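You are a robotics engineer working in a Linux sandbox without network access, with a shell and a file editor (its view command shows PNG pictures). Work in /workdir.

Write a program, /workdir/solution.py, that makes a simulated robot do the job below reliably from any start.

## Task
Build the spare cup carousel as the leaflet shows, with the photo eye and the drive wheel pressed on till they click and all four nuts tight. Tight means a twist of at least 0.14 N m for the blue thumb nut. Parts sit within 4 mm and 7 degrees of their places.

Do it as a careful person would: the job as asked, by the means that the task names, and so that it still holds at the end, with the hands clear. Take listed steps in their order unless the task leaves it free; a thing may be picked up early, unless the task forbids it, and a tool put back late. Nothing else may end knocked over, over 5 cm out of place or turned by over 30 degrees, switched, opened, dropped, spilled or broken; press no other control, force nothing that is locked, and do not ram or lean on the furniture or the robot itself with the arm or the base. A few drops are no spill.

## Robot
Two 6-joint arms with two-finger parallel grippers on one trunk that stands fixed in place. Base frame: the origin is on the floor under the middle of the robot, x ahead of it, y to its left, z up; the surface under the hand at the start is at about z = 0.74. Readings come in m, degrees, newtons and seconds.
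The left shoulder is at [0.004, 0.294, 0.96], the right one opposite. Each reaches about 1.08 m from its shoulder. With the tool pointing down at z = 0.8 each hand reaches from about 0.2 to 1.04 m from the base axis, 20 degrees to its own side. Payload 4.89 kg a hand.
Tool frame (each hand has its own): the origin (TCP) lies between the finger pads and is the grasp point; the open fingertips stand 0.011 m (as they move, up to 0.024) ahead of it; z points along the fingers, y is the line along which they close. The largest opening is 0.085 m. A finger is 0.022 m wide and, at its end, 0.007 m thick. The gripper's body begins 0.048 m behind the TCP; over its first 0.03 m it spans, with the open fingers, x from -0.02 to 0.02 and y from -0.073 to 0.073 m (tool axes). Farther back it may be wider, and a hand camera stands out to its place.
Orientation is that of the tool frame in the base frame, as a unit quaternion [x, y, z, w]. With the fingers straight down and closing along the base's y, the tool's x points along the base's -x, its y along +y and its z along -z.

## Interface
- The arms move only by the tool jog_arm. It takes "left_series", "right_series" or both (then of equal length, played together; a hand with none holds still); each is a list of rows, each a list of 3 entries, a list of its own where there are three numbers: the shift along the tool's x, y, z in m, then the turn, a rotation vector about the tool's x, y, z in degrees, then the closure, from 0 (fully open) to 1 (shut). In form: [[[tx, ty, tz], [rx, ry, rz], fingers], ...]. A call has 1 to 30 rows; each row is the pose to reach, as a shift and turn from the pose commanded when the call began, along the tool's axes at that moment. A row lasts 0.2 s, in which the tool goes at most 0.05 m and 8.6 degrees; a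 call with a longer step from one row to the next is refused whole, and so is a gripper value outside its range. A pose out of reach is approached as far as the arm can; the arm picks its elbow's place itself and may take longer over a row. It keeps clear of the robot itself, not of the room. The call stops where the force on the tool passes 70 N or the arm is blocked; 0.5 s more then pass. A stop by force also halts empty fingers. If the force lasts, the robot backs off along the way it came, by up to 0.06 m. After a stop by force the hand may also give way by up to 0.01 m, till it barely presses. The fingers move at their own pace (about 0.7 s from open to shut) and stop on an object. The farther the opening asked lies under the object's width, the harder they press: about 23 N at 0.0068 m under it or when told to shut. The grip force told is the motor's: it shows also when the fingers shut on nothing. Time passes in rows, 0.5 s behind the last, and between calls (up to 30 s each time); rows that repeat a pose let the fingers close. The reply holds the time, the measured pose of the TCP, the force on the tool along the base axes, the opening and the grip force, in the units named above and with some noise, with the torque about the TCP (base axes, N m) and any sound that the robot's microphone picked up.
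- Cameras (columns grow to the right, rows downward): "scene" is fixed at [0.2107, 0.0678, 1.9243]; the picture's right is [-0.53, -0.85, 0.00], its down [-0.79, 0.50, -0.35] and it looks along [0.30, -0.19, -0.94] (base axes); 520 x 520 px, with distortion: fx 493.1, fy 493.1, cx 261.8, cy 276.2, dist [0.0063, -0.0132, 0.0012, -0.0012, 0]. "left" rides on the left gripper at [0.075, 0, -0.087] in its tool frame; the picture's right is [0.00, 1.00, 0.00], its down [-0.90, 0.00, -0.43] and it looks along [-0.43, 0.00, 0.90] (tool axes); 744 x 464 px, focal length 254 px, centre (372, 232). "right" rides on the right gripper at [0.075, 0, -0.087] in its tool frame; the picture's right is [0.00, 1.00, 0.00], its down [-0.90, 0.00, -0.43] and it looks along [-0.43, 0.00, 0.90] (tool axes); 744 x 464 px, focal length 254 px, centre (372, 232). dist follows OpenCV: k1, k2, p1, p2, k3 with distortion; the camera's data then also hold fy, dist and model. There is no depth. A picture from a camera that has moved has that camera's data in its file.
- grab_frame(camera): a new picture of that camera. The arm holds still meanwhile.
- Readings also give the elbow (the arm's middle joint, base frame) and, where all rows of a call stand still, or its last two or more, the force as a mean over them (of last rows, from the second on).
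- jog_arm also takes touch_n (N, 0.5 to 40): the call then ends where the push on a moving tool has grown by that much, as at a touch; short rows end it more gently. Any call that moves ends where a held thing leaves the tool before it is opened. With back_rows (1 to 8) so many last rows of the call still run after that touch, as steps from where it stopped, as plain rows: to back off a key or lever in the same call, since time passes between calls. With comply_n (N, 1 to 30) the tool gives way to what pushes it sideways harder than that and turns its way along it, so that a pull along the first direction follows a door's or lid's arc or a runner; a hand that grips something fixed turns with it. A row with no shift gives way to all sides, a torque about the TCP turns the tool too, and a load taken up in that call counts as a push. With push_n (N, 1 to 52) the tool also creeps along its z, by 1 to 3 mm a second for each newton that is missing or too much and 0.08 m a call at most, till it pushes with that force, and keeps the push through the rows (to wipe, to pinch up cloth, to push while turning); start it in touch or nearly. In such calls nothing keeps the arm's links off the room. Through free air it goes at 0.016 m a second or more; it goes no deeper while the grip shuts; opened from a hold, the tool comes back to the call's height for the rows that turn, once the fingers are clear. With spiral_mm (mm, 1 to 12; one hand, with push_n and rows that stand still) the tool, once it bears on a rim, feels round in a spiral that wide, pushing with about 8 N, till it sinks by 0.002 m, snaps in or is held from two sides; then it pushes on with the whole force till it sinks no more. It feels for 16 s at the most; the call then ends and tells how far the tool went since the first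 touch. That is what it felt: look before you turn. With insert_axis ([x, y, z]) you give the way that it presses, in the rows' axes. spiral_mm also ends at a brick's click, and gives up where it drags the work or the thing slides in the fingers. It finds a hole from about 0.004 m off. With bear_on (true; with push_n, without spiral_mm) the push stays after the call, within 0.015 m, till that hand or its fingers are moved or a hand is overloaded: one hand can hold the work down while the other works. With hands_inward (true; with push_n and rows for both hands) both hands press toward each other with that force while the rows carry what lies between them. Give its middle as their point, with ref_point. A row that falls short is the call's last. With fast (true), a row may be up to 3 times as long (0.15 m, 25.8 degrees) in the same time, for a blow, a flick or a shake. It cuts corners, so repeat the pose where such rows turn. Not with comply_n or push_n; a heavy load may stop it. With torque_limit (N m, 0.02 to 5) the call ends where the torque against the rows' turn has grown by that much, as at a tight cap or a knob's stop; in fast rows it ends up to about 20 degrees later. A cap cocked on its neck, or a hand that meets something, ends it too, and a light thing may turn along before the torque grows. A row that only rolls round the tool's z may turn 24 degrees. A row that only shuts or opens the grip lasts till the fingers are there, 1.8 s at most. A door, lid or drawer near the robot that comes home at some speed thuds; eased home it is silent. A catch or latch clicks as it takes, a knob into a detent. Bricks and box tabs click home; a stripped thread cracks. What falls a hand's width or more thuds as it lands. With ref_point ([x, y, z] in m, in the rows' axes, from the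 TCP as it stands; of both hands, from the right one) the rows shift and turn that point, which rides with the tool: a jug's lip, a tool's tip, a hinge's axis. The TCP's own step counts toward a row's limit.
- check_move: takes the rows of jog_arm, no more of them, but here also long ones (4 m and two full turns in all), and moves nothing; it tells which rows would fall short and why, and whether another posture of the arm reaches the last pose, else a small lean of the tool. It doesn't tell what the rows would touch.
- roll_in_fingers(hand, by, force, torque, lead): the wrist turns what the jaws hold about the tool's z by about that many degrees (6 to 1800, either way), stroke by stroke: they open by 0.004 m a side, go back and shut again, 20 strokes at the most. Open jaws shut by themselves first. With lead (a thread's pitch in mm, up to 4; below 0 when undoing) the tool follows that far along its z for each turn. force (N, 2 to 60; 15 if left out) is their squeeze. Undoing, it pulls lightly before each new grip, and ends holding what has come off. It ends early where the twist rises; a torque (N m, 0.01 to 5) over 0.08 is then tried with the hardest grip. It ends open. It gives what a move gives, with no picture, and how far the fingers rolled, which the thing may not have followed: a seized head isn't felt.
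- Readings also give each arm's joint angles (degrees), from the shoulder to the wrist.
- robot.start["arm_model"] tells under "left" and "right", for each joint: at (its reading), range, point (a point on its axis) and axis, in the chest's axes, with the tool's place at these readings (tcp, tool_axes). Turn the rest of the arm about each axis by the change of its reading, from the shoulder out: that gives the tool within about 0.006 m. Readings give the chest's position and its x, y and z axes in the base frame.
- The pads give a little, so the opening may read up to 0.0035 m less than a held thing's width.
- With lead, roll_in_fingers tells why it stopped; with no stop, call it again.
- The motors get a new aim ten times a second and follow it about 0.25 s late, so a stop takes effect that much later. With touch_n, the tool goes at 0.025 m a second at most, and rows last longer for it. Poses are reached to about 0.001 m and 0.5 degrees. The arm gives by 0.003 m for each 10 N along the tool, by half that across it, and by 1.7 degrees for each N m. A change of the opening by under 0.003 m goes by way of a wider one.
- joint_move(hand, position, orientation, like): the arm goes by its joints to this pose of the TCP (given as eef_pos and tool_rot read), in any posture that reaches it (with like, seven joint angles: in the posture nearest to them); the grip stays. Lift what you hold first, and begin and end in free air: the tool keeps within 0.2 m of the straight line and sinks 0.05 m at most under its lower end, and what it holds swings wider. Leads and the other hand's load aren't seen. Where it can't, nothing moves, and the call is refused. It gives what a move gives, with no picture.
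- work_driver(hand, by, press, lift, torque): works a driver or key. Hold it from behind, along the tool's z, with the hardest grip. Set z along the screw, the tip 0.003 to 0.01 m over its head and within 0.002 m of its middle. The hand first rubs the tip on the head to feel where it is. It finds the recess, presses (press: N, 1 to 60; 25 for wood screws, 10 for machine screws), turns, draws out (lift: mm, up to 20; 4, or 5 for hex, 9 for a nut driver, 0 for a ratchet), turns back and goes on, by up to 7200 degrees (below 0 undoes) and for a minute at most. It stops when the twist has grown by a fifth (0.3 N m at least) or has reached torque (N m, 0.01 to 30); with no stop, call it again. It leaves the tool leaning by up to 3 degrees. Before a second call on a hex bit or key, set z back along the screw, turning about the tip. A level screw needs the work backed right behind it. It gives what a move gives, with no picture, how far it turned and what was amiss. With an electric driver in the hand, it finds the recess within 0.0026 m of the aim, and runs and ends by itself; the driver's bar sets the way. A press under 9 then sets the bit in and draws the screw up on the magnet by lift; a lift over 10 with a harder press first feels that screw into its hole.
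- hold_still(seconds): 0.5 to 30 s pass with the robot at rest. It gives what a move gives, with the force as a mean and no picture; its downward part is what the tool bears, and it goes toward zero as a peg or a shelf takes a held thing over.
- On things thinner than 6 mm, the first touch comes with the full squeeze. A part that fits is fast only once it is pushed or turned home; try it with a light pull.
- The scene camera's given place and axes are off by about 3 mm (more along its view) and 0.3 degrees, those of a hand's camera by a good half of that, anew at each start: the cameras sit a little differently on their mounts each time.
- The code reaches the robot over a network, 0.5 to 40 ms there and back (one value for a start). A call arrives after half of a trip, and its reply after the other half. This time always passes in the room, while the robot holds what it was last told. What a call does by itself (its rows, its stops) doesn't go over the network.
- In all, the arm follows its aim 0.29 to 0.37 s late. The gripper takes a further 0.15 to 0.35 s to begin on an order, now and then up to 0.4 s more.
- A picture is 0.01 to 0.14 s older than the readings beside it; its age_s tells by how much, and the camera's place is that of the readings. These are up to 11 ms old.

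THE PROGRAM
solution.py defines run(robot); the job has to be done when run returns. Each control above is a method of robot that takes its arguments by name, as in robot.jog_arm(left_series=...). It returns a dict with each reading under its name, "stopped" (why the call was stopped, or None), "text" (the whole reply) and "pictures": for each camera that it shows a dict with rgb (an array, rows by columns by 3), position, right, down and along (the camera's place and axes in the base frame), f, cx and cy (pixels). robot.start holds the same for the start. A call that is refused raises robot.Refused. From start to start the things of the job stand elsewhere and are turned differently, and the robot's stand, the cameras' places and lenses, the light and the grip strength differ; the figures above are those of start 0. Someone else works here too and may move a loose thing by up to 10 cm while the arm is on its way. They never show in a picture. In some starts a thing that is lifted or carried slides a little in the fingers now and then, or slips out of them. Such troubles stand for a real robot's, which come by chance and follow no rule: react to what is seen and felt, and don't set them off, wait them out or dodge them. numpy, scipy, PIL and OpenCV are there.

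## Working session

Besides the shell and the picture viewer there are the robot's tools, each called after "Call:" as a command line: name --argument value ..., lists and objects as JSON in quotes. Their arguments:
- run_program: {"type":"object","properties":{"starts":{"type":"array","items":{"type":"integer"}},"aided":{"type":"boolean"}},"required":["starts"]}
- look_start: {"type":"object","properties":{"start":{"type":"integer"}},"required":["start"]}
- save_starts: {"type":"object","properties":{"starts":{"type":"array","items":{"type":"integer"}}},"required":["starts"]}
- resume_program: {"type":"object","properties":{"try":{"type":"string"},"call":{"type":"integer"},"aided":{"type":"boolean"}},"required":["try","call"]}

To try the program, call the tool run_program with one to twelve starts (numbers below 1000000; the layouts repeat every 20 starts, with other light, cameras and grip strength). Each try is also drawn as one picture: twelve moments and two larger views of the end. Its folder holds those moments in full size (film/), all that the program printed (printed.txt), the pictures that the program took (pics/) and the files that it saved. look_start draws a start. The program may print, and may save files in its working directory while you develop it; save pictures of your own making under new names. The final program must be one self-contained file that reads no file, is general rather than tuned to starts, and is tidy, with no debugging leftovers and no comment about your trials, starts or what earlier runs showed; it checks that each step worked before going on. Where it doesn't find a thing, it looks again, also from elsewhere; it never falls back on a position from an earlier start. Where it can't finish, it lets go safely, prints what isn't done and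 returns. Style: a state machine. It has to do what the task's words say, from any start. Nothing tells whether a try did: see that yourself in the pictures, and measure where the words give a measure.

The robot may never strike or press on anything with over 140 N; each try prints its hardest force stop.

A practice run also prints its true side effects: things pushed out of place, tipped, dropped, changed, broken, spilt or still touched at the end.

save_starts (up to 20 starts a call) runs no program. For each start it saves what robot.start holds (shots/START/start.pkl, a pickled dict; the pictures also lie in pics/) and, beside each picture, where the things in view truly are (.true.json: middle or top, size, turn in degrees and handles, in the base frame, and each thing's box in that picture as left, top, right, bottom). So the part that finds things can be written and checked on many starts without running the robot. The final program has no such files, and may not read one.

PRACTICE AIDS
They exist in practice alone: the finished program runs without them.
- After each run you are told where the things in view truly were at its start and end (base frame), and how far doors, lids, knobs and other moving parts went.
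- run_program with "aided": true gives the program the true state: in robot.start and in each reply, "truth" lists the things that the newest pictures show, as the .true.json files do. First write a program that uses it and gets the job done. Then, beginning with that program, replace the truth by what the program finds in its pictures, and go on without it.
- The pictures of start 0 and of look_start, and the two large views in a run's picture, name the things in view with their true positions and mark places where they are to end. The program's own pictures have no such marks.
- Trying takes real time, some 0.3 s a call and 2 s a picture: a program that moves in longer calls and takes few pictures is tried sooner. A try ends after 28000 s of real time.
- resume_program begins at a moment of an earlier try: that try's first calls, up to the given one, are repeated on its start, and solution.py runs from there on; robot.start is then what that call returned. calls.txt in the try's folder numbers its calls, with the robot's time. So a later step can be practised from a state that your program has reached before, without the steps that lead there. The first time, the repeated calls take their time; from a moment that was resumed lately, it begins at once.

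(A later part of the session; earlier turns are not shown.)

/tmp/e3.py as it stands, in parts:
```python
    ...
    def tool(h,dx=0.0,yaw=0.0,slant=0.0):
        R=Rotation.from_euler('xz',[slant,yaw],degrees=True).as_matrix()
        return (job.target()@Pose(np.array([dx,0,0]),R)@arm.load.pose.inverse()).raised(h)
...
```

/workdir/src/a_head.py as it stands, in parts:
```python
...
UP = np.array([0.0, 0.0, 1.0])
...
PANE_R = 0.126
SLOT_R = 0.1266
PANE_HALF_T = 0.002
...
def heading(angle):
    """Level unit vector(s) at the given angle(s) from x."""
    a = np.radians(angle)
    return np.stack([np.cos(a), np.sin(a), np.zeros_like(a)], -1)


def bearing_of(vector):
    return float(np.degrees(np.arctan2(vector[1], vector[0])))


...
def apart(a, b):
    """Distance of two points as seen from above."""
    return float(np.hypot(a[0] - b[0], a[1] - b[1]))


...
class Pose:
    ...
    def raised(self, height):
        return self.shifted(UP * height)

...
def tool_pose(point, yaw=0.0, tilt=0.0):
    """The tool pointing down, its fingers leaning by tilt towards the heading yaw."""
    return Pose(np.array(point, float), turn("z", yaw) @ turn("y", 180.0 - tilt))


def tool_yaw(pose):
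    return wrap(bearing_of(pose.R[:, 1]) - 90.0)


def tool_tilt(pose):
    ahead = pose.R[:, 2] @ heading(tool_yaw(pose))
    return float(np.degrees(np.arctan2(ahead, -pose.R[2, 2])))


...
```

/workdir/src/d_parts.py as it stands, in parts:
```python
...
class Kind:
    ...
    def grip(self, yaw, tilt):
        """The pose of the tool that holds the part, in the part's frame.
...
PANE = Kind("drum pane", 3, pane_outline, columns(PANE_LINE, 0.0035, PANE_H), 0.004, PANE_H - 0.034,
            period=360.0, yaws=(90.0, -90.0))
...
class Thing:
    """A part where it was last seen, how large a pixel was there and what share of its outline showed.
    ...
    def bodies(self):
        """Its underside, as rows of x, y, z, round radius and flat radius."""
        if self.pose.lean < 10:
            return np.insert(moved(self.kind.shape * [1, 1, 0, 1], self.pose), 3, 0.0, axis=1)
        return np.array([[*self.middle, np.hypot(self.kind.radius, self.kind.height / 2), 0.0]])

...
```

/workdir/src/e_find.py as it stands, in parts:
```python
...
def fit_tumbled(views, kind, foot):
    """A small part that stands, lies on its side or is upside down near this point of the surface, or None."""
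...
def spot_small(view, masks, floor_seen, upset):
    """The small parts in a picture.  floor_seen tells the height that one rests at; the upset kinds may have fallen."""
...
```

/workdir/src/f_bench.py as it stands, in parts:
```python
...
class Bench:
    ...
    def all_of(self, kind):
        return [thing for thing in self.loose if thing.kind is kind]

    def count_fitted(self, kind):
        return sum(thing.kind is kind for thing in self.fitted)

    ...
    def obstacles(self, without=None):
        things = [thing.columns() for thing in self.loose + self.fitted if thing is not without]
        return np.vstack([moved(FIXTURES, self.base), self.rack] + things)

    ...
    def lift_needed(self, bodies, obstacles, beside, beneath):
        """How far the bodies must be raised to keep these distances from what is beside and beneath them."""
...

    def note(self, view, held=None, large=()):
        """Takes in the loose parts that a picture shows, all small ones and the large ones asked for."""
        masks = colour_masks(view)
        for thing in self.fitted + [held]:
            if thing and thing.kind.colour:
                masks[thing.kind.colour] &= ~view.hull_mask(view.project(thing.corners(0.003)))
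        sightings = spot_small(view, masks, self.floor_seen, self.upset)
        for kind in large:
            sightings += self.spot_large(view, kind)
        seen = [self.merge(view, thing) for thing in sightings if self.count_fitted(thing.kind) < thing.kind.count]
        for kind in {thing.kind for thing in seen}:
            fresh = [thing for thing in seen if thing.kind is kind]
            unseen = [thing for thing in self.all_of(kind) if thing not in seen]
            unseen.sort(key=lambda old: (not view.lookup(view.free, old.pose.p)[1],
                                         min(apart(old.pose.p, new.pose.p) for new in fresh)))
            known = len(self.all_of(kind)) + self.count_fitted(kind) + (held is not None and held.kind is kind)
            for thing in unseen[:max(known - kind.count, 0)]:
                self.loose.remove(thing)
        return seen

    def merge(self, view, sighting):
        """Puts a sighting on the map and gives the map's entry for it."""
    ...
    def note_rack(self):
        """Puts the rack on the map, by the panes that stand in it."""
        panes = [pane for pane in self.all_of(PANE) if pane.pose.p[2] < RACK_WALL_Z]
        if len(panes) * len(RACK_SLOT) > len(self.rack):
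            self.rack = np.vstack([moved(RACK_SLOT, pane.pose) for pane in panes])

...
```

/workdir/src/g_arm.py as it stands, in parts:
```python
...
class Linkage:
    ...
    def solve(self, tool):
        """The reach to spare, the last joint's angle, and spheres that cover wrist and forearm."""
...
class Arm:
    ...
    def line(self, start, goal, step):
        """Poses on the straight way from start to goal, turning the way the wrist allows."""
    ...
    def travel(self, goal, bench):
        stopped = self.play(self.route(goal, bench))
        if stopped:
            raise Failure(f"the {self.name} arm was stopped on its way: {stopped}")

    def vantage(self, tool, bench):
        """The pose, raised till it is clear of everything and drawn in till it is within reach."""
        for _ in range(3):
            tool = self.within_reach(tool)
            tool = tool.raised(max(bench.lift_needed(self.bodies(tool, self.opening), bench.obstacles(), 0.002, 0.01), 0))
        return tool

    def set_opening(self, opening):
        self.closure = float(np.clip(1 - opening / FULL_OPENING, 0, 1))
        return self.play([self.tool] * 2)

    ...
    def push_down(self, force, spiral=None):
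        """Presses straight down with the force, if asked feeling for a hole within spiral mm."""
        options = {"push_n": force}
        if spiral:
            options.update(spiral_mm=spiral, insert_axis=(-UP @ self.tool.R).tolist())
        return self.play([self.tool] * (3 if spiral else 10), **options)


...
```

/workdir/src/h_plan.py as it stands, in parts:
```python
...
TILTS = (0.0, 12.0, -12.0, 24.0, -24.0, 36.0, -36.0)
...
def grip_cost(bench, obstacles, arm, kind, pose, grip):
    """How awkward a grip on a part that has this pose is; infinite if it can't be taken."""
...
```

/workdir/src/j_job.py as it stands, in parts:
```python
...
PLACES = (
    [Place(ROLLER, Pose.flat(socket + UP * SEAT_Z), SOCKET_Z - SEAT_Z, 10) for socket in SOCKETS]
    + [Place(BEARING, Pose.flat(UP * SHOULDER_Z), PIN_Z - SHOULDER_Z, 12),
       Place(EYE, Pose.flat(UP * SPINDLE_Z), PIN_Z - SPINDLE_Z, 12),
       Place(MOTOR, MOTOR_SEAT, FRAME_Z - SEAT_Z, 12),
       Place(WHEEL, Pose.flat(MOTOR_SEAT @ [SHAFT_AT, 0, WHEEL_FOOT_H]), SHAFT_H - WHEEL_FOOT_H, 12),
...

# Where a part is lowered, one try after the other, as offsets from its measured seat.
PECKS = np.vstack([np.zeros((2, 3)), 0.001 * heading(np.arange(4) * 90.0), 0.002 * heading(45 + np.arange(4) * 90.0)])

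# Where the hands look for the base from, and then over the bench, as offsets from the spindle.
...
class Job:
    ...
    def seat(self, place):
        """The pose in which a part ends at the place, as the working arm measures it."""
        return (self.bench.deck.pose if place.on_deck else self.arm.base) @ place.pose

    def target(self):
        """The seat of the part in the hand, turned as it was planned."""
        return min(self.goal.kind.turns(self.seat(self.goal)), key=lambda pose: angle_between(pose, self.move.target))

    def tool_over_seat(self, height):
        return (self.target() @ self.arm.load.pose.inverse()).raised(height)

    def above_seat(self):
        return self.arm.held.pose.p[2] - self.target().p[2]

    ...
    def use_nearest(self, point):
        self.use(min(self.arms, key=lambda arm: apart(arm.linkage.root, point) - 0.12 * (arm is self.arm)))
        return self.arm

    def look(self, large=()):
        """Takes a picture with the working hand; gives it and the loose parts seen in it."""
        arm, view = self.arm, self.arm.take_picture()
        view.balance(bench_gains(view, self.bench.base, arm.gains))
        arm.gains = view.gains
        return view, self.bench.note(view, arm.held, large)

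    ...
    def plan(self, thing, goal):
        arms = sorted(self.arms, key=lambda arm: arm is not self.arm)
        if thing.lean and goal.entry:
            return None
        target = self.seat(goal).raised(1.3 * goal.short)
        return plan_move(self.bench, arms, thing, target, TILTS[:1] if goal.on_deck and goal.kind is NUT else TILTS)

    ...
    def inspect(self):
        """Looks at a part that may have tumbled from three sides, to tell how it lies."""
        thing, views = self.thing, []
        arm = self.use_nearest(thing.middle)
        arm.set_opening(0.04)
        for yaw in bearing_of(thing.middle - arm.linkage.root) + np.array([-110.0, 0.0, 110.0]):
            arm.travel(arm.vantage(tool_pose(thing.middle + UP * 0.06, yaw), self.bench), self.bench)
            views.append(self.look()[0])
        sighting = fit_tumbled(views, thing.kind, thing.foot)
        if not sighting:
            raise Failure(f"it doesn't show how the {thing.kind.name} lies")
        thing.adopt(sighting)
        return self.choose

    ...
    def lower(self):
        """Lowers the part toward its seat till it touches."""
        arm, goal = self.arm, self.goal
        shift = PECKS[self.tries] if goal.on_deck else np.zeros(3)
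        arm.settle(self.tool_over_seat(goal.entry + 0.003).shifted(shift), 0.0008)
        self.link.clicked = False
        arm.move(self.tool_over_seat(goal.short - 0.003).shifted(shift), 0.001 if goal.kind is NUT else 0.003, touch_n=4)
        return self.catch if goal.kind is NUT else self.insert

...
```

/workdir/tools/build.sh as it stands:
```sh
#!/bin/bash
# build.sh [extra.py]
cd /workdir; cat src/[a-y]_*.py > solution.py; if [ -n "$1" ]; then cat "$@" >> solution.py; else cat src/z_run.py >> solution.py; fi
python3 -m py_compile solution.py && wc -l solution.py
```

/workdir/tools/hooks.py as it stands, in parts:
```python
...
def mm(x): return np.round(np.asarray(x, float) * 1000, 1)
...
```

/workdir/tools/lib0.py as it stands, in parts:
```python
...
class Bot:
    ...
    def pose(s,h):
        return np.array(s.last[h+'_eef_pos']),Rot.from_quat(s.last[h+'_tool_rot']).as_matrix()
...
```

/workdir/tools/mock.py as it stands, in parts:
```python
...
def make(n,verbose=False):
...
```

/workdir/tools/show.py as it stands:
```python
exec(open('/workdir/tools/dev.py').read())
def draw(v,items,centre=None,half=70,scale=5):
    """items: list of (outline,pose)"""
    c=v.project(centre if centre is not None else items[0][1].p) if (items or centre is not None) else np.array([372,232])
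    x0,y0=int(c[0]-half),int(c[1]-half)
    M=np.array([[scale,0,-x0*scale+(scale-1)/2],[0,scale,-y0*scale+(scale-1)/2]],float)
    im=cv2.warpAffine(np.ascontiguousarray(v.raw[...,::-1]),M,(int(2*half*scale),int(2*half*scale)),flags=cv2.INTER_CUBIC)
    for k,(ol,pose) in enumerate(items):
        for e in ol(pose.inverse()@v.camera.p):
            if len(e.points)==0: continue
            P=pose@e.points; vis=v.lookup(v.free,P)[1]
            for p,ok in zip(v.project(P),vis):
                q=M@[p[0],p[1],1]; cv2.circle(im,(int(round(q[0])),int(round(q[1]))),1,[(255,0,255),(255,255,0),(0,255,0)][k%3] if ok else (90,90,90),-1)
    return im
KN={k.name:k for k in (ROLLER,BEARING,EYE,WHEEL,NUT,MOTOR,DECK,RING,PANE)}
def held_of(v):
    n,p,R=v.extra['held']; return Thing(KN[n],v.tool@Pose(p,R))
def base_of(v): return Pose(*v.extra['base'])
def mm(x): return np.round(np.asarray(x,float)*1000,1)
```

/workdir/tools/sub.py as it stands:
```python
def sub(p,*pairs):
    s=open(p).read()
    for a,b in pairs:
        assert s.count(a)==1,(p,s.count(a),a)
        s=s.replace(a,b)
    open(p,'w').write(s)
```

```bash
cd /workdir && cat /tmp/a17.py; python3 /tmp/a17.py 'runs/01[3-9]*' | tail -70; cat /tmp/e3.py
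```

```text
import glob,re,sys,numpy as np
for d in sorted(sum([glob.glob(a) for a in sys.argv[1:]],[])):
    L=open(d+'/log.txt').read().split('\n'); n=None; out=''
    for i,l in enumerate(L):
        m=re.match(r'-- \w+ drum pane (\d+)',l)
        if m: n=int(m.group(1))
        if n is None: continue
        if l.startswith('plan'):
            a=np.radians(-60 if 'STOP' in l else (60,0,-60)[n-16]); out+=f"\n{d[5:]} {n}{'S' if 'STOP' in l else ' '} {l.split()[1][0]}{l.split()[3]}:"
        if l.startswith(('touch','seen')):
            v=np.array(re.search(r'\[(.*?)\]',l).group(1).split(),float); r,t=v[0]*np.cos(a)+v[1]*np.sin(a),-v[0]*np.sin(a)+v[1]*np.cos(a)
            if l[0]=='s': out+=f' SEEN({r:.1f},{t:.1f})'; continue
            g=lambda s,k:np.array(re.search(k+r'\[(.*?)\]',s).group(1).split(),float)
            nx=L[i+1] if 'push_n' in L[i+1] else L[i+2] if 'push_n' in L[i+2] else None
            e=''
            if nx:
                F,T=g(nx,' F'),g(nx,' T'); dz=g(nx,' p')[2]-g(L[i-1],' p')[2]; e=f' d{dz:.0f}'
            out+=f' ({r:.1f},{t:.1f},{v[2]:.0f}{e})'
    print(out,end='')

013_start1 16  r0: (0.6,0.4,19 d-0) (0.0,-0.8,19 d-0) (0.6,-0.7,18 d-0) (1.2,0.7,19 d-0) (-1.4,1.5,19 d-0) (-0.2,-0.8,1) SEEN(-0.1,-1.2)
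013_start1 17  r0: (-0.2,0.3,-2) SEEN(0.5,-0.8)
013_start1 18  r0: (-0.6,0.5,0) SEEN(1.0,-1.1)
013_start7 16  r0: (0.3,0.4,19 d-0) (1.5,-0.6,19 d-0) (1.7,-0.9,20 d-1) (1.1,0.2,20 d-0) (-0.1,0.4,20 d-0) (0.3,0.1,20 d-0) (2.0,-0.5,20 d-0) (1.8,1.4,20 d-1) (-0.6,0.1,20 d-0) (2.0,-2.7,20 d-0)
013_start8 16  r0: (0.4,0.3,20 d-0) (0.8,0.5,20 d-1) (1.3,-0.9,20 d-0) (1.7,0.6,20 d-0) (0.2,0.2,19 d-0) (-0.4,-1.5,20 d-0) (1.8,-0.8,19 d-0) (1.4,2.4,20 d-0) (-1.8,0.2,20 d-0) (-0.8,-2.4,20 d-0)
014_start22 16S r0: (-0.1,-0.2,19 d-19)
014_start22 16  l0:
014_start22 16S r0:
014_start22 16S r0: (3.6,1.7,30 d-0) (3.8,0.2,29 d-0) (4.4,1.6,28 d0) (4.6,1.3,29 d-0) (4.3,-0.2,28 d0) (4.3,0.3,28 d0) (4.1,2.9,28 d-0) (4.2,0.3,30 d-0) (4.3,-0.4,30 d-0) (4.6,2.0,30 d0)
014_start22 16  l0:
014_start22 16  l0:
014_start22 16  l-12:
014_start22 16S r0: (-0.5,-0.8,-2)
014_start22 16  l0:
017_start0 16  r0: (-0.5,0.4,19 d-0) (-0.5,-0.4,19 d-0) (1.8,-2.5,0) SEEN(1.2,-1.5)
018_start42 16S r0: (-1.4,-0.6,20 d-0) (-1.9,-0.4,19 d-0) (-1.5,0.6,19 d-0) (-2.3,0.2,19 d-0) (0.3,0.7,20 d-0) (0.6,-0.6,1)
018_start42 16  l0: (0.4,-0.2,17 d-0) (-0.0,-0.9,17 d-1) (0.4,0.3,-1) SEEN(0.4,0.1)
018_start42 17  r24: (-3.1,0.7,19 d-0) (-4.5,0.7,19 d-2) (-3.3,1.6,17 d-0) (-3.1,2.3,18 d-0) (-5.8,1.6,18 d0) (-4.0,-0.7,17 d-0) (-2.7,2.4,18 d-0) (-6.4,0.9,18 d-0) (-5.6,-0.5,18 d-0) (-4.3,-0.9,17 d-0)
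018_start57 16  r0: (0.4,0.6,19 d-0) (0.4,-1.4,1) SEEN(0.5,-0.7)
018_start57 17  r0: (0.2,0.4,14 d-0) (1.2,0.1,13 d-1) (1.1,0.1,-2) SEEN(0.6,0.2)
018_start57 18  r0: (0.6,0.6,16 d-0) (0.9,-0.8,-2) SEEN(1.2,-0.7)
019_start1 16  r0:
019_start1 16  l0:def run(robot):
    job,state=begin(robot); rng=np.random.default_rng(1)
    job.todo=[p for p in PLACES if p.kind is not NUT]; NUT.count=0
    done=set(); A=robot.start['left_eef_pos'][2]; log('START',A)
    def once(tag):
        r=tag not in done; done.add(tag); return r
    _check,_lower,_plan=Job.check,Job.lower,Job.plan
    def check(self): return self.press if once(('press',self.thing.kind)) and self.thing.kind is not BEARING else _check(self)
    def lower(self):
        if self.goal.kind in (WHEEL,RING) and once(('back',self.goal.kind)): raise Failure('injected')
        return _lower(self)
    def plan(self,thing,goal):
        if thing.kind is EYE and EYE not in self.bench.upset: return None
        return _plan(self,thing,goal)
    Job.check,Job.lower,Job.plan=check,lower,plan
    drive(job,state,lambda j,s:s=='aim' and j.goal.kind is PANE)
    if not job.arm.load or job.goal.kind is not PANE: return
    arm=job.arm
    def tool(h,dx=0.0,yaw=0.0,slant=0.0):
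        R=Rotation.from_euler('xz',[slant,yaw],degrees=True).as_matrix()
        return (job.target()@Pose(np.array([dx,0,0]),R)@arm.load.pose.inverse()).raised(h)
    try:
      for trial in range(36):
        if _time.time()-_T0>1900: break
        mode='ABC'[trial%3]; t0=job.link.reply['time_s']
        view,_=job.look(); pose,share=fit_held(view,arm.load); job.track_deck(view)
        if share>0.35: arm.load.pose=pose
        true=arm.load.pose
        if mode=='A': e=(rng.uniform(-1.8,1.8)/1000,rng.uniform(-1,1)/1000,rng.uniform(-1,1))
        arm.load.pose=true@Pose.flat([e[0],e[1],0],e[2])
        slant=3.0*(mode=='B'); E=job.goal.entry; extra=0.0032*(mode=='B')
        arm.settle(tool(E+0.003+extra,slant=slant),0.0008)
        arm.move(tool(0.002+extra-0.005*(mode!='B'),slant=slant),0.003,touch_n=4); hs=[job.above_seat()]
        if mode=='C':
            if job.above_seat()>0.009: arm.push_down(6,4); hs.append(job.above_seat())
        else:
          for k in range(5):
            if job.above_seat()<0.009+extra: break
            h=job.above_seat(); amp=min(0.002+0.001*k,0.004)
            arm.play([tool(h,amp*np.sin(2*np.pi*i/10),(0,0.8,-0.8,1.6,-1.6)[k]*min(i/2,1)*(mode=='A'),slant) for i in range(1,13)],push_n=4); hs.append(job.above_seat())
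        if job.above_seat()<0.009+extra:
            h=job.above_seat(); arm.play([tool(h,slant=s) for s in np.linspace(slant,0,5)]+[tool(h)]*6,push_n=6); hs.append(job.above_seat())
        log('TRIAL',mode,mm(e[:2]),round(e[2],1),mm(hs),'IN' if job.above_seat()<0.005 else 'OUT',round(job.link.reply['time_s']-t0))
        arm.load.pose=true
        arm.move(arm.tool.raised(E+0.008-job.above_seat()),0.004); arm.move(tool(E+0.008),0.005)
      job.mishaps=0
      s=job.put_back
      while s.__name__!='choose': s=s()
      s=job.choose
      while s.__name__!='aim': s=s()
      job.give_up()
    except Exception: log(traceback.format_exc()); print('CRASH')
```

```bash
cd /workdir && grep -n "TRIAL" runs/019_start1/log.txt | cut -d: -f2-; grep -n "spiral" runs/019_start1/log.txt | tail -8 | cut -c1-700; grep -n "slot\|rail" -i notes* 2>/dev/null | head
```

```text
TRIAL A [0.  0.9] -0.7 [0.7 0.5] IN 8
TRIAL B [0.  0.9] -0.7 [5.7 0.4] IN 7
TRIAL C [0.  0.9] -0.7 [19.3  4.3  3.9] IN 24
TRIAL A [ 1.6 -0.4] -0.2 [18.8 18.2 18.4 18.1 18.  17.9] OUT 20
TRIAL B [ 1.6 -0.4] -0.2 [20.6 20.4 15.4 15.1 15.1 14.9] OUT 20
TRIAL C [ 1.6 -0.4] -0.2 [17.9 15.8] OUT 21
TRIAL A [ 1.2 -0.2] 0.1 [18.3 18.  18.2 17.8 18.2 17.8] OUT 18
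TRIAL B [ 1.2 -0.2] 0.1 [24.1 23.8 17.5 18.2 17.9 17.7] OUT 19
TRIAL C [ 1.2 -0.2] 0.1 [22.1  3.6  3.5] IN 15
TRIAL A [-1.7  0.5] 0.1 [3.8 3.4] IN 8
TRIAL B [-1.7  0.5] 0.1 [18.1 18.3 18.3 18.  17.8 17.9] OUT 19
TRIAL C [-1.7  0.5] 0.1 [3.1 3. ] IN 8
TRIAL A [-0.6  0.6] -0.4 [21.7 21.5 21.7 21.6 21.1 21.7] OUT 18
TRIAL B [-0.6  0.6] -0.4 [6.2 3.1] IN 7
TRIAL C [-0.6  0.6] -0.4 [21.3  5.   4.7] IN 21
TRIAL A [-0.2 -0.7] -0.2 [3.8 3.6] IN 7
TRIAL B [-0.2 -0.7] -0.2 [19.3 18.7 18.7 18.4 18.3 18.5] OUT 19
TRIAL C [-0.2 -0.7] -0.2 [3.1 2.7] IN 8
TRIAL A [-1.1 -0.5] 0.5 [18.9 18.7 18.3 18.6 10.   0.4  0.4] IN 22
TRIAL B [-1.1 -0.5] 0.5 [6.  2.6] IN 7
TRIAL C [-1.1 -0.5] 0.5 [3.6 3.4] IN 7
TRIAL A [-0.8 -0. ] 1.0 [4.1 4. ] IN 7
TRIAL B [-0.8 -0. ] 1.0 [25.  11.1  4.2] IN 10
TRIAL C [-0.8 -0. ] 1.0 [19.9  3.4  3.5] IN 25
TRIAL A [1.7 0.4] 0.1 [21.  21.  20.9  5.6  3.1] IN 15
TRIAL B [1.7 0.4] 0.1 [25.1 24.5 10.8  3.8] IN 12
TRIAL C [1.7 0.4] 0.1 [23.3 18.4] OUT 21
257:  #137 284s jog_ r n3 {'push_n': 12, 'spiral_mm': 3, 'insert_axis': [0.0038584643311961844, 0.0010515814705747116, 0.9999920031827334]} p[595.   74.2 802. ] F[-0.2 -0.9  0.6] T[-0.01  0.02 -0.03] w46.4 g40 the right tool went since the first touch: [-0.0004, -0.0001, -0.0137] | stopped in row 3 (right hand): it sank and bears again, or is held from two sides; the commanded pose is now the measured one
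414:  #229 464s jog_ r n3 {'push_n': 12, 'spiral_mm': 3, 'insert_axis': [0.0014184155957695605, -0.0014104132510825674, 0.9999979994138282]} p[595.   21.4 801.9] F[-0.9 -1.8 -0.3] T[-0.01  0.04 -0.02] w39.4 g39 the right tool went since the first touch: [-0.0001, 0.0001, -0.0008] | heard: snap | stopped in row 3 (right hand): it sank and bears again, or is held from two sides; the commanded pose is now the measured one
578:  #324 674s jog_ r n3 {'push_n': 6, 'spiral_mm': 4, 'insert_axis': [0.0077349944507214075, -0.0020397348344715193, 0.9999680041594593]} p[659.8 185.7 948.6] F[ 0.1 -0.3  1.5] T[-0.03 -0.07 -0.01] w4.6 g38 the right tool went since the first touch: [0.0027, 0.0043, -0.0147] | stopped in row 3 (right hand): it sank and bears again, or is held from two sides; the commanded pose is now the measured one
617:  #354 745s jog_ r n3 {'push_n': 6, 'spiral_mm': 4, 'insert_axis': [-0.09211799347460024, 0.0007904118045501708, 0.9957477845957743]} p[645.8 188.4 961.3] F[0.  1.2 5.5] T[ 0.06 -0.04  0.25] w4.9 g38 the right tool went since the first touch: [-0.0014, 0.0008, -0.0021]
654:  #382 801s jog_ r n3 {'push_n': 6, 'spiral_mm': 4, 'insert_axis': [-0.14577214607993524, 0.005776043410263967, 0.9893013285899162]} p[643.3 192.8 944.7] F[-0.7  0.5  1.4] T[-0.01  0.   -0.03] w4.9 g38 the right tool went since the first touch: [0.0005, 0.0028, -0.0183] | stopped in row 3 (right hand): it sank and bears again, or is held from two sides; the commanded pose is now the measured one
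720:  #430 897s jog_ r n3 {'push_n': 6, 'spiral_mm': 4, 'insert_axis': [-0.15559859619917327, 0.006530795180337189, 0.9877987778769314]} p[645.5 189.6 945.9] F[0.  0.7 0. ] T[-0.09 -0.05 -0.02] w4.6 g38 the right tool went since the first touch: [0.0022, -0.002, -0.0163] | stopped in row 3 (right hand): it sank and bears again, or is held from two sides; the commanded pose is now the measured one
816:  #499 1033s jog_ r n3 {'push_n': 6, 'spiral_mm': 4, 'insert_axis': [-0.1997528780905234, 0.006250024992102504, 0.9798263748655424]} p[637.6 193.7 944.1] F[ 0.1 -0.8  6. ] T[-0.09 -0.05  0.09] w4.9 g38 the right tool went since the first touch: [0.0001, 0.0009, -0.0002]
850:  #524 1092s jog_ r n3 {'push_n': 6, 'spiral_mm': 4, 'insert_axis': [-0.17190209867102496, 0.004008416675413212, 0.9851058831761456]} p[636.1 182.4 959. ] F[ 2.2 -1.3  6.6] T[-0.16  0.05  0.03] w4.9 g38 the right tool went since the first touch: [-0.0004, -0.0072, -0.0045]
```

```bash
cd /workdir && grep -n "^held\|^deck\|^touch\|TRIAL" runs/019_start1/log.txt | tail -90 | cut -c1-140
```

```text
454:touch [-0.5  0.2  0.5] [-0.   0.2 -0.5]
471:deck [ 0.2 -0.1  0. ] yaw -0.8 0.76
488:held [ 1.1  0.5 -1.1] [-0.   0.1 -0.3] 0.99
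489:deck [-0.2 -0.7  0. ] yaw -0.8 0.62
515:held [-0.   0.8  0.2] [ 0.  -0.1 -0.2] 0.97
516:deck [-0.4  0.4  0. ] yaw -0.8 0.7
519:touch [-1.  -0.2  8.6] [-0.7  0.2  0. ]
536:deck [-0.1 -0.1  0. ] yaw -0.8 0.74
555:held [ 2.9 -0.3 -0.5] [ 0.   0.4 -0.3] 0.9
556:deck [ 1.1 -1.3  0. ] yaw -0.4 0.85
561:TRIAL A [0.  0.9] -0.7 [0.7 0.5] IN 8
565:held [ 0.3 -0.2  0. ] [ 0.1  0.  -0.1] 0.92
566:deck [-0.2 -0.5  0. ] yaw 0.0 0.85
570:TRIAL B [0.  0.9] -0.7 [5.7 0.4] IN 7
574:held [-0.1 -0.2 -0.5] [ 0.  -0.1 -0.1] 0.77
575:deck [-0.2  0.   0. ] yaw 0.2 0.86
580:TRIAL C [0.  0.9] -0.7 [19.3  4.3  3.9] IN 24
584:held [-6.1  0.3  2.3] [-0.7 -5.4  2. ] 0.59
585:deck [-0.7  0.9  0. ] yaw 3.4 0.85
594:TRIAL A [ 1.6 -0.4] -0.2 [18.8 18.2 18.4 18.1 18.  17.9] OUT 20
598:held [-5.5  0.5 -2.2] [ 0.4  0.3 -1.6] 0.9
599:deck [ 0.2 -0.1  0. ] yaw 3.2 0.85
608:TRIAL B [ 1.6 -0.4] -0.2 [20.6 20.4 15.4 15.1 15.1 14.9] OUT 20
612:held [-1.6 -0.2  0.7] [ 0.1 -0.6 -0.1] 0.88
613:deck [0.6 1.6 0. ] yaw 3.6 0.88
618:TRIAL C [ 1.6 -0.4] -0.2 [17.9 15.8] OUT 21
622:held [-4.9  0.1 -1.1] [ 0.  -2.1 -0.2] 0.83
623:deck [-1.1 -1.8  0. ] yaw 5.3 0.88
631:TRIAL A [ 1.2 -0.2] 0.1 [18.3 18.  18.2 17.8 18.2 17.8] OUT 18
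635:held [-0.7  0.6 -3.5] [-0.3 -0.4 -0.3] 0.68
636:deck [-0.1 -0.4  0. ] yaw 5.3 0.84
645:TRIAL B [ 1.2 -0.2] 0.1 [24.1 23.8 17.5 18.2 17.9 17.7] OUT 19
649:held [-1.8  0.1 -0.5] [-0.1 -0.7  0.1] 0.83
650:deck [0.6 2.1 0. ] yaw 5.5 0.87
656:TRIAL C [ 1.2 -0.2] 0.1 [22.1  3.6  3.5] IN 15
660:held [ 0.1 -0.5  0.3] [ 0.2 -0.3  0.2] 0.88
661:deck [-0.2 -1.5  0. ] yaw 5.8 0.87
666:TRIAL A [-1.7  0.5] 0.1 [3.8 3.4] IN 8
670:held [ 0.6  0.  -0.2] [-0.   0.3 -0.4] 0.69
671:deck [0.  0.1 0. ] yaw 5.8 0.9
679:TRIAL B [-1.7  0.5] 0.1 [18.1 18.3 18.3 18.  17.8 17.9] OUT 19
683:held [-1.7  0.7  0.4] [-0.2 -0.5  0.1] 0.85
684:deck [0.9 1.7 0. ] yaw 6.0 0.9
689:TRIAL C [-1.7  0.5] 0.1 [3.1 3. ] IN 8
693:held [ 1.3 -0.4 -0.9] [ 0.1  0.4 -0. ] 0.81
694:deck [ 0.2 -0.1  0. ] yaw 6.0 0.87
702:TRIAL A [-0.6  0.6] -0.4 [21.7 21.5 21.7 21.6 21.1 21.7] OUT 18
706:held [-2.3 -0.2  0.5] [-0.  -1.1  0.3] 0.84
707:deck [ 0.4 -0.1  0. ] yaw 6.1 0.86
711:TRIAL B [-0.6  0.6] -0.4 [6.2 3.1] IN 7
715:held [ 1.  -0.1 -0.3] [ 0.1  0.5 -0.3] 0.88
716:deck [-0.1 -0.4  0. ] yaw 6.3 0.87
722:TRIAL C [-0.6  0.6] -0.4 [21.3  5.   4.7] IN 21
726:held [-4.8  0.1 -1. ] [ 0.1 -1.9 -0.2] 0.78
727:deck [-1.9 -0.3  0. ] yaw 7.1 0.89
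731:TRIAL A [-0.2 -0.7] -0.2 [3.8 3.6] IN 7
735:held [0.8 0.1 0.1] [-0.1  0.1  0.1] 0.9
736:deck [ 0.3 -1.   0. ] yaw 7.3 0.82
744:TRIAL B [-0.2 -0.7] -0.2 [19.3 18.7 18.7 18.4 18.3 18.5] OUT 19
748:held [-0.8  0.7  0.6] [-0.3 -0.3  0.1] 0.86
749:deck [1.1 1.9 0. ] yaw 7.5 0.84
754:TRIAL C [-0.2 -0.7] -0.2 [3.1 2.7] IN 8
758:held [-0.1 -1.   2.6] [ 0.3 -0.1  0.4] 0.75
759:deck [-1.1 -1.4  0. ] yaw 7.7 0.88
769:TRIAL A [-1.1 -0.5] 0.5 [18.9 18.7 18.3 18.6 10.   0.4  0.4] IN 22
773:held [-2.5  0.4 -2.5] [-0.1 -0.8 -0.2] 0.79
774:deck [0.8 1.4 0. ] yaw 8.6 0.88
778:TRIAL B [-1.1 -0.5] 0.5 [6.  2.6] IN 7
782:held [ 1.6 -0.1 -0.6] [ 0.   0.5 -0.1] 0.89
783:deck [0.2 0.  0. ] yaw 8.5 0.88
787:TRIAL C [-1.1 -0.5] 0.5 [3.6 3.4] IN 7
791:held [ 0.1 -0.4 -0.6] [ 0.2  0.1 -0.2] 0.7
792:deck [-0.3 -0.   0. ] yaw 8.3 0.9
796:TRIAL A [-0.8 -0. ] 1.0 [4.1 4. ] IN 7
800:held [ 0.4  0.8 -0.2] [-0.2  0.1  0. ] 0.89
801:deck [-0.7 -1.1  0. ] yaw 8.2 0.88
807:TRIAL B [-0.8 -0. ] 1.0 [25.  11.1  4.2] IN 10
811:held [0.1 0.3 0.6] [-0.1  0.1  0.1] 0.91
812:deck [ 0.1 -0.1  0. ] yaw 7.9 0.87
818:TRIAL C [-0.8 -0. ] 1.0 [19.9  3.4  3.5] IN 25
822:held [ 0.8 -0.2  0.8] [-0.   0.2  0. ] 0.89
823:deck [ 0.8 -0.9  0. ] yaw 8.5 0.87
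830:TRIAL A [1.7 0.4] 0.1 [21.  21.  20.9  5.6  3.1] IN 15
834:held [ 0.2 -0.6 -0.9] [ 0.3  0.  -0.1] 0.86
835:deck [-0.4 -0.2  0. ] yaw 7.8 0.89
841:TRIAL B [1.7 0.4] 0.1 [25.1 24.5 10.8  3.8] IN 12
845:held [3.9 0.4 0.7] [-0.   1.6  0. ] 0.74
846:deck [-0.2 -0.4  0. ] yaw 7.8 0.86
851:TRIAL C [1.7 0.4] 0.1 [23.3 18.4] OUT 21
874:deck [0.4 2.7 0. ] yaw 1.6 0.75
```

```bash
cd /workdir && cat > /tmp/p.py <<'E'
exec(open('tools/sub.py').read())
sub('src/a_head.py',('SLOT_R = 0.1266','SLOT_R = 0.1270'))
sub('src/j_job.py',
('''# Where a part is lowered, one try after the other, as offsets from its measured seat.
PECKS = np.vstack([np.zeros((2, 3)), 0.001 * heading(np.arange(4) * 90.0), 0.002 * heading(45 + np.arange(4) * 90.0)])
''','''# Where a part is lowered onto the deck, one try after the other, as offsets in the axes of its measured seat.
PECKS = np.vstack([np.zeros((2, 3)), 0.0009 * heading([0, 180, -90, 90]), 0.002 * heading([-45, 135, 45, -135])])
'''),
('''        shift = PECKS[self.tries] if goal.on_deck else np.zeros(3)
''','''        shift = self.target().R @ PECKS[self.tries * goal.on_deck]
'''),
('''        arm, goal = self.arm, self.goal
        if self.above_seat() > goal.short + 0.002:
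            arm.push_down(goal.push, None if goal.on_deck else 3 + 2 * self.tries)
''','''        """Pushes the part home.  The deck turns freely, so feeling round on it is left for the later tries."""
        arm, goal = self.arm, self.goal
        if self.above_seat() > goal.short + 0.002:
            arm.push_down(goal.push, 3 * (self.tries > 2) if goal.on_deck else 3 + 2 * self.tries)
'''),
('''        thing, views = self.thing, []
        arm = self.use_nearest(thing.middle)
        arm.set_opening(0.04)
        for yaw in bearing_of(thing.middle - arm.linkage.root) + np.array([-110.0, 0.0, 110.0]):
            arm.travel(arm.vantage(tool_pose(thing.middle + UP * 0.06, yaw), self.bench), self.bench)
            views.append(self.look()[0])
        sighting = fit_tumbled(views, thing.kind, thing.foot)
''','''        thing, foot, views = self.thing, self.thing.foot, []
        arm = self.use_nearest(foot)
        arm.set_opening(0.04)
        for yaw in bearing_of(foot - arm.linkage.root) + np.array([-110.0, 0.0, 110.0]):
            arm.travel(arm.vantage(tool_pose(foot + UP * 0.068, yaw), self.bench), self.bench)
            views.append(self.look()[0])
            foot = thing.foot if apart(thing.foot, foot) < 0.03 else foot
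        sighting = fit_tumbled(views, thing.kind, foot)
'''),
)
sub('src/f_bench.py',
('''        sightings = spot_small(view, masks, self.floor_seen, self.upset)
''','''        sightings = [thing for thing in spot_small(view, masks, self.floor_seen, self.upset)
                     if not (thing.doubtful and self.mistaken(thing))]
'''),
('''    def note(self, view, held=None, large=()):
''','''    def mistaken(self, sighting):
        """Whether the sighting is a piece of a larger part of its colour."""
        kind = sighting.kind
        return any(thing.kind.colour == kind.colour and thing.kind.radius > kind.radius
                   and apart(thing.middle, sighting.middle) < thing.kind.radius for thing in self.loose)

    def note(self, view, held=None, large=()):
'''))
E
python3 /tmp/p.py && tools/build.sh && cat /tmp/a20.py && cat /tmp/t6.py
```

```text
2104 solution.py
exec(open('/workdir/tools/show.py').read())
V=[load_view(f'runs/019_start57/v{n}') for n in (145,148,150,152)]
P=Pose(np.array([0.484,-0.367,0.74]))
t=fit_small(V[1:],EYE,[P]); print(t and (mm(t.pose.p),t.share))
for v in V:
    m=colour_masks(v); T=[t for t in spot_small(v,m,lambda *a:BENCH_Z,{EYE}) if t.kind is EYE]; print([(mm(t.middle),t.lean,round(t.share,2)) for t in T], (lambda t:t and round(t.share,2))(fit_small([v],EYE,[P])))
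cv2.imwrite('view/a.png',np.hstack([cv2.resize(draw(v,[(eye_outline,P)],centre=P.p+UP*.007,half=45,scale=3),(270,270)) for v in V]))
exec(open('/workdir/tools/mock.py').read())
for n in map(int,sys.argv[1:]):
    r,j=make(n,len(sys.argv)<4); t0=time.time(); j.run(j.choose)
    z=np.array([x[1:] for x in j.z])
    print(n,' '.join(j.out),f'| rows {r.rows} calls {r.calls} {time.time()-t0:.0f}s route {max(j.rt):.1f}s leaf {j.leafscore:.2f} rollerz {z[:6,1].mean()*1000:.0f}',flush=True)
```

```bash
cd /workdir && grep -n "wheel\|eye" runs/019_start57/log.txt | head -20 | cut -c1-160; cat > /tmp/p.py <<'E'
exec(open('tools/sub.py').read())
sub('src/f_bench.py',
('''        seen = [self.merge(view, thing) for thing in sightings if self.count_fitted(thing.kind) < thing.kind.count]
''','''        sightings.sort(key=lambda thing: thing.share)
        seen = [self.merge(view, thing) for thing in sightings if self.count_fitted(thing.kind) < thing.kind.count]
'''))
E
python3 /tmp/p.py && tools/build.sh && (python3 /tmp/t6.py 2 5 10 12 > /tmp/o1 2>&1 & python3 /tmp/t6.py 14 18 19 4 > /tmp/o2 2>&1; wait; cat /tmp/o1 /tmp/o2 | cut -c1-400)
```

```text
46:     photo eye [ 489.6 -352.1  740. ] 0 0.8 0.57
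48:     drive wheel [ 420.7 -146.2  740. ] 0 0.8 0.83
254:-- choose photo eye 11 wall 3599
255:-- draw_out photo eye 11
263:-- recover photo eye 11
265:-- choose photo eye 11 wall 3616
266:-- search photo eye 11
270:missing [] [('photo eye', array([ 485.6, -365.3,  753.5]), 180.0)]
271:-- choose photo eye 11 wall 3620
272:-- inspect photo eye 11
280:FAIL it doesn't show how the photo eye lies
281:-- recover photo eye 11
284:-- choose photo eye 11 wall 3635
285:-- search photo eye 11
289:missing ['photo eye'] []
290:-- choose photo eye 11 wall 3639
291:-- search photo eye 11
296:-- choose photo eye 11 wall 3642
297:-- inspect photo eye 11
306:FAIL it doesn't show how the photo eye lies
2105 solution.py
The carousel is built.
2 roL roL roL roL roL ro be ey mo wh deL riL nuL nuL nu nuR12* nu pa* paL pa* paL pa | rows 2145 calls 254 53s route 1.4s leaf 0.79 rollerz 38
The carousel is built.
5 +nut ro ro ro ro ro ro be ey mo wh deL riL nuL nuL nuL nu pa* paL paR24 pa | rows 1938 calls 231 56s route 2.3s leaf 1.10 rollerz 35
Mishap: the right arm has no clear way
10 ro ro ro ro ro roR24 be ey mo wh deL ri nuL nuL nuL nu paR-24 | rows 1701 calls 193 48s route 2.1s leaf 1.11 rollerz 38
Mishap: the right arm has no clear way
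12 ro ro ro ro ro ro be ey mo whR12 deL ri nuL nuL nu nuR12* nu paR-24 | rows 1674 calls 199 47s route 2.1s leaf 1.11 rollerz 35
Mishap: the right arm has no clear way
14 ro ro ro ro ro ro be ey moR12* mo wh deL ri nu nuL nuL nu paR-24 | rows 1718 calls 201 48s route 1.8s leaf 0.95 rollerz 34
The carousel is built.
18 roL roL roL roL ro ro be ey mo wh deL riL nuL nuL nuL nuR12* nu pa* paL pa* paL pa | rows 2091 calls 252 56s route 2.1s leaf 0.76 rollerz 37
The carousel is built.
19 roL roL roL roL ro roR24 be ey mo wh deL riL nuL nuL24* nuL nuL12* nuL nuR12* nuL paR12* paL paR12* paL paR12 | rows 2377 calls 276 59s route 2.2s leaf 0.88 rollerz 39
The carousel is built.
4 ro ro ro ro ro ro be ey moR-36* mo wh deL riL nuL nuL nuL nuL pa pa pa | rows 1907 calls 230 54s route 1.9s leaf 1.51 rollerz 37
```

```bash
cd /workdir && cat tools/mock.py; cat tools/ld.py
```

```text
exec(open('/workdir/tools/show.py').read())
K={'roller':ROLLER,'bearing':BEARING,'eye':EYE,'wheel':WHEEL,'nut':NUT,'motor':MOTOR,'deck':DECK,'ring':RING,'pane':PANE}
class Fake:
    class Refused(Exception): pass
    def __init__(s,n):
        s.start=pickle.load(open(f'/workdir/shots/{n}/start.pkl','rb')); s.r=dict(s.start); s.rows=0; s.calls=0; s.job=None; s.worst=(1,'')
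    def jog_arm(s,**k):
        h='left' if 'left_series' in k else 'right'; rows=k[h+'_series']; s.rows+=len(rows); s.calls+=1
        T=Pose(np.array(s.r[h+'_eef_pos']),Rotation.from_quat(s.r[h+'_tool_rot']).as_matrix()); prev=Pose(np.zeros(3))
        assert 1<=len(rows)<=30
        for t,r,c in rows:
            P=Pose(np.array(t),Rotation.from_rotvec(r,degrees=True).as_matrix())
            assert np.linalg.norm(P.p-prev.p)<0.05 and angle_between(P,prev)<8.6,(P.p-prev.p,angle_between(P,prev)); prev=P
            assert 0<=c<=1
        T=T@P; s.r[h+'_eef_pos']=T.p; s.r[h+'_tool_rot']=Rotation.from_matrix(T.R).as_quat()
        s.r[h+'_grip_width']=0.085*(1-c) if c<1 else s.job.thing.kind.span(s.job.move.grip)
        s.r[h+'_ft_force']=[0,0,-3]
        return {**s.r,'stopped':None,'text':'heard: snap'}
    def roll_in_fingers(s,**k): s.r[k['hand']+'_grip_width']=0.032; return {**s.r,'stopped':'twist','text':'','fingers rolled':2160}
class MJ(Job):
    def look(s,large=()): return None,list(s.bench.loose)
    def aim(s): return s.lower
    def catch(s):
        with suppress(Failure): Job.catch(type("X",(),dict(arm=s.arm,goal=s.goal,try_again=None,screw=None))())
        s.arm.move(s.tool_over_seat(0.0057)); return s.screw
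    def check(s): s.todo.pop(0); s.turns=s.mishaps=s.steps=0; return s.choose
    def recover(s): return None
    def grasp(s):
        m=s.move; s.out.append(f"{s.thing.kind.name.split()[-1][:2]}{m.arm.name[0].upper()}{tool_tilt(m.source@m.grip):.0f}".replace('-0','0').replace('R0','').replace('L0','L')+('' if s.goal is s.place else '*'))
        return Job.grasp(s)
    def carry(s):
        t=time.time(); w=s.arm.route(s.tool_over_seat(s.goal.entry+0.008),s.bench); s.rt.append(time.time()-t)
        z=np.array([(p@s.arm.load.pose.p)[2]-BENCH_Z for p in w]); s.out[-1]+=f':{len(w)}/{z.mean()*1000:.0f}' if s.verbose else ''; s.z.append((s.goal.kind.name,len(w),z.mean(),z.max()))
        return Job.carry(s)
refit=lambda view,thing: thing
def make(n,verbose=False):
    r=Fake(n); j=MJ(r); r.job=j; j.out=[]; j.rt=[]; j.z=[]; j.verbose=verbose
    base=Pose.flat(true_base(n)); V=start_views(n)
    for v in V: v.balance(bench_gains(v,base,None))
    f=f'/tmp/leaf{n}.pkl'
    if not os.path.exists(f): L=spot_leaflet(V,base); pickle.dump((L[0].p,L[0].R,L[1]),open(f,'wb'))
    L=pickle.load(open(f,'rb')); j.bench=B=Bench(base,Pose(L[0],L[1])); j.leafscore=L[2]
    for a in j.arms: a.base=base
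    for t in truth(n):
        k=K[t['name'].split()[-1]]; c=np.array(t['centre'])
        if k is PANE: B.loose.append(Thing(k,Pose.flat([c[0],c[1]-0.008,RACK_Z],-90)))
        else: B.loose.append(Thing(k,Pose.flat(at_height(c,BENCH_Z),(t['yaw']+90*(k is DECK))*(k.period>0))))
    rng=np.random.default_rng(n)
    B.loose=[t for t in B.loose if t.kind is not NUT]+[Thing(NUT,Pose(p)) for p in scene_nuts(n)[:4]]
    for k in B.missing():
        while k in B.missing():
            t=Thing(k,Pose(base.p)); t.pose=Pose(B.free_spots(t)[rng.integers(20)]); B.loose.append(t); j.out.append('+'+k.name[-3:])
    return r,j
def scene_nuts(n):
    f=f'/tmp/nuts{n}.pkl'
    if os.path.exists(f): return pickle.load(open(f,'rb'))
    d=pickle.load(open(f'/workdir/shots/{n}/start.pkl','rb')); base=Pose.flat(true_base(n)); out=[]
    V=start_views(n); v=View(d['pictures']['scene'],V[0].tool,0.085,np.zeros(7)); v.free[:]=True; v.centre=v.centre
    known=[np.array(t['centre']) for t in truth(n)]
    out=[at_height(t['centre'],BENCH_Z) for t in truth(n) if 'nut' in t['name']]
    for w in V+[v]:
        w.balance(bench_gains(w,base,None))
        if w is v: P=[w.ground((h.min(0)+h.max(0))/2,0.75) for h in blobs(colour_masks(w)['blue']) if cv2.contourArea(h)<90]
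        else: P=[t.pose.p for t in spot_small(w,colour_masks(w),lambda *a:BENCH_Z,()) if t.kind is NUT]
        for p in P:
            l=p-base.p
            if -0.2<l[0]<0.42 and abs(l[1])<0.6 and not (l[0]>0.24 and abs(l[1])<0.25) and all(apart(p,q)>0.025 for q in known+out): out.append(at_height(p,BENCH_Z))
    pickle.dump(out,open(f,'wb')); return out
exec(open('/workdir/tools/mock.py').read())
import io
def load_job(path,n):
    r=Fake(n); link=Link(r)
    class U(pickle.Unpickler):
        def persistent_load(self, k):
            return link if k == 'LINK' else PLACES[k[1]] if isinstance(k, tuple) else globals()[k]
        def find_class(self,m,k):
            return globals()[k] if k in globals() and not m.startswith('numpy') else super().find_class(m,k)
    j=MJ.__new__(MJ); j.__dict__.update(U(open(path,'rb')).load()); r.job=j; j.out=[]; j.rt=[]; j.z=[]; j.verbose=True
    return r,j
def why(bench,arm,kind,tool,without=None):
    obs=bench.obstacles(without=without)
    b=arm.bodies(tool,kind.width+0.018); tall=obs[obs[:,2]>(b[:,2]-b[:,3]).min()-0.0005]
    rooms=[bench.clearance(b[i:i+1],tall) if len(tall) else 1 for i in range(len(b))]; i=int(np.argmin(rooms))
    s,roll,_=arm.linkage.solve(tool)
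    return f"spare {s*1000:.0f}/{arm.linkage.solve(tool.raised(kind.hover))[0]*1000:.0f} roll {roll:.0f} room {rooms[i]*1000:.0f} body{i}/{len(b)}"
```

```bash
cd /workdir && cat > /tmp/t7.py <<'E'
exec(open('/workdir/tools/mock.py').read())
n=int(sys.argv[1]); r,j=make(n)
B=j.bench
# skip to panes
for pl in PLACES[:16]:
    t=B.all_of(pl.kind)[0]; B.loose.remove(t); B.fitted.append(Thing(pl.kind,j.seat(pl)))
j.todo=j.todo[16:]
s=j.choose
try:
    while s: print(s.__name__,end=' '); s=s()
except Failure as f:
    a=j.arm; print(f); g=j.tool_over_seat(j.goal.entry+0.008)
    print('start',mm(a.tool.p),tool_yaw(a.tool),tool_tilt(a.tool),a.linkage.solve(a.tool)[:2]); print('goal',mm(g.p),tool_yaw(g),tool_tilt(g),a.linkage.solve(g)[:2])
    for p in a.line(a.tool,g,0.03): print(mm(p.p),round(tool_yaw(p)),np.round(a.linkage.solve(p)[:2],3), round(B.lift_needed(a.bodies(p,a.opening,a.load),B.obstacles(),0.008,0.025),3))
print(j.out)
E
python3 /tmp/t7.py 10
```

```text
choose approach grasp carry the right arm has no clear way
start [ 798.6 -412.   897.3] 0.0 -24.000000000000007 (np.float64(0.048097857078218786), np.float64(7.933344350536867))
goal [755.4 135.8 973.8] 150.0 -24.000000000000004 (np.float64(0.028219443313360237), np.float64(116.20758101996681))
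[ 796.6 -387.1  900.8] 7 [ 0.049 11.906] 0.182
[ 794.7 -362.2  904.2] 14 [ 0.05  15.897] 0.178
[ 792.7 -337.3  907.7] 20 [ 0.05 19.92] 0.175
[ 790.7 -312.4  911.2] 27 [ 0.051 23.991] 0.171
[ 788.8 -287.5  914.7] 34 [ 0.052 28.122] 0.008
[ 786.8 -262.6  918.1] 41 [ 0.052 32.329] -0.001
[ 784.9 -237.7  921.6] 48 [ 0.052 36.625] -0.004
[ 782.9 -212.8  925.1] 55 [ 0.052 41.023] -0.008
[ 780.9 -187.9  928.6] 61 [ 0.052 45.536] -0.011
[ 779.  -163.   932.1] 68 [ 0.052 50.175] -0.005
[ 777.  -138.1  935.5] 75 [5.200e-02 5.495e+01] 0.055
[ 775.  -113.2  939. ] 82 [5.2000e-02 5.9867e+01] 0.052
[773.1 -88.3 942.5] 89 [5.1000e-02 6.4931e+01] 0.048
[771.1 -63.4 946. ] 95 [5.0000e-02 7.0146e+01] 0.045
[769.1 -38.5 949.4] 102 [4.9000e-02 7.5507e+01] 0.041
[767.2 -13.6 952.9] 109 [4.8000e-02 8.1011e+01] 0.038
[765.2  11.3 956.4] 116 [4.6000e-02 8.6646e+01] 0.042
[763.2  36.2 959.9] 123 [4.3000e-02 9.2399e+01] 0.038
[761.3  61.1 963.4] 130 [4.1000e-02 9.8253e+01] 0.009
[759.3  86.  966.8] 136 [3.70000e-02 1.04187e+02] 0.005
[757.3 110.9 970.3] 143 [3.30000e-02 1.10179e+02] 0.02
[755.4 135.8 973.8] 150 [2.80000e-02 1.16208e+02] 0.017
['paR-24']
```

```bash
cd /workdir && cat >> /tmp/t7.py <<'E'
r,j=make(n); B=j.bench
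for pl in PLACES[:16]:
    t=B.all_of(pl.kind)[0]; B.loose.remove(t); B.fitted.append(Thing(pl.kind,j.seat(pl)))
j.todo=j.todo[16:]; B.note_rack()
for t in B.all_of(PANE):
    m=j.plan(t,j.place); print(mm(t.pose.p), m and (m.arm.name,round(m.cost,2),round(tool_tilt(m.source@m.grip))))
    for a in j.arms:
      for tilt in TILTS:
        for yaw in PANE.yaws:
            g=PANE.grip(yaw,tilt); c=[grip_cost(B,B.obstacles(without=t),a,PANE,p,g) for p in (t.pose,j.seat(j.place))]
            if max(c)<9: print('   ',a.name,tilt,yaw,np.round(c,2))
E
python3 /tmp/t7.py 10 | tail -n +26
```

```text
['paR-24']
[ 795. -340.  745.] None
[ 795. -376.  745.] None
[ 795. -412.  745.] ('right', np.float64(7.16), -24)
    right -24.0 90.0 [4.16 0.6 ]
```

```bash
cd /workdir && cat > /tmp/t8.py <<'E'
exec(open('/workdir/tools/mock.py').read())
for n in (0,2,4,5,10,18,19):
    r,j=make(n); B=j.bench
    for pl in PLACES[:16]:
        t=B.all_of(pl.kind)[0]; B.loose.remove(t); B.fitted.append(Thing(pl.kind,j.seat(pl)))
    print(n,mm(B.base.p),[mm(t.pose.p) for t in B.all_of(PANE)][::2])
    for pl in PLACES[16:]:
        s=j.seat(pl); out=[]
        for a in j.arms:
            for yaw in PANE.yaws:
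                o=[]
                for tilt in (0,12,-12,24,-24):
                    T=s@PANE.grip(yaw,tilt); sp,roll,_=a.linkage.solve(T.raised(0.02)); sh=a.linkage.solve(T.raised(PANE.hover))[0]
                    if sp>-0.005 and abs(roll)<166: o.append(f'{tilt}:{sp*1000:.0f}/{sh*1000:.0f}')
                if o and a.name=='right': out.append(f'{a.name[0]}{yaw:.0f} '+' '.join(o))
        print('   ',round(pl.pose.yaw),' | '.join(out))
E
python3 /tmp/t8.py
```

```text
0 [645. -26.   0.] [array([ 745., -390.,  745.]), array([ 745., -462.,  745.])]
    60 r90 0:57/45 12:33/22 -12:78/67 24:9/-2 -24:98/88 | r-90 0:57/45 12:78/67 -12:33/22 24:98/88 -24:9/-2
    0 r90 0:64/52 12:90/78 -12:37/25 24:115/104 -24:10/-1 | r-90 0:64/52 12:37/25 -12:90/78 24:10/-1 -24:115/104
    -60 r90 0:165/151 12:221/207 -12:108/94 24:275/262 -24:53/41 | r-90 0:165/151 12:108/94 -12:221/207 -24:275/262
2 [695. 124.   0.] [array([ 795., -240.,  745.]), array([ 795., -312.,  745.])]
    60 
    0 r90 24:9/-1 | r-90 -24:9/-1
    -60 r90 0:56/44 12:112/100 -12:-1/-13 24:165/154
4 [595.  74.   0.] [array([ 695., -290.,  745.]), array([ 695., -362.,  745.])]
    60 r90 0:29/18 12:13/1 -12:44/33 24:-4/-15 -24:58/47 | r-90 0:29/18 12:44/33 -12:13/1 24:58/47 -24:-4/-15
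    0 r90 0:53/41 12:85/74 -12:19/7 24:117/106 | r-90 0:53/41 12:19/7 -12:85/74 -24:117/106
    -60 r90 0:162/148 12:218/205 -12:104/91 24:273/260 -24:50/37
5 [645. 124.   0.] [array([ 745., -240.,  745.]), array([ 745., -312.,  745.])]
    60 
    0 r90 12:18/8 24:50/40 | r-90 -12:18/8 -24:50/40
    -60 r90 0:96/84 12:152/140 -12:39/26 24:205/194
10 [695.  24.   0.] [array([ 795., -340.,  745.]), array([ 795., -412.,  745.])]
    60 r90 -12:11/-0 -24:30/20 | r-90 12:11/-0 24:30/20
    0 r90 0:-1/-12 12:26/15 24:52/42 | r-90 0:-1/-12 -12:26/15 -24:52/42
    -60 r90 0:102/90 12:158/146 -12:45/33 24:211/200 | r-90 0:102/90 -12:158/146 -24:211/200
18 [695. 174.   0.] [array([ 795., -190.,  745.]), array([ 795., -262.,  745.])]
    60 
    0 
    -60 r90 0:30/18 12:85/74 24:138/127
19 [745. 174.   0.] [array([ 845., -190.,  745.]), array([ 845., -262.,  745.])]
    60 
    0 
    -60 r90 12:45/34 24:97/87
```

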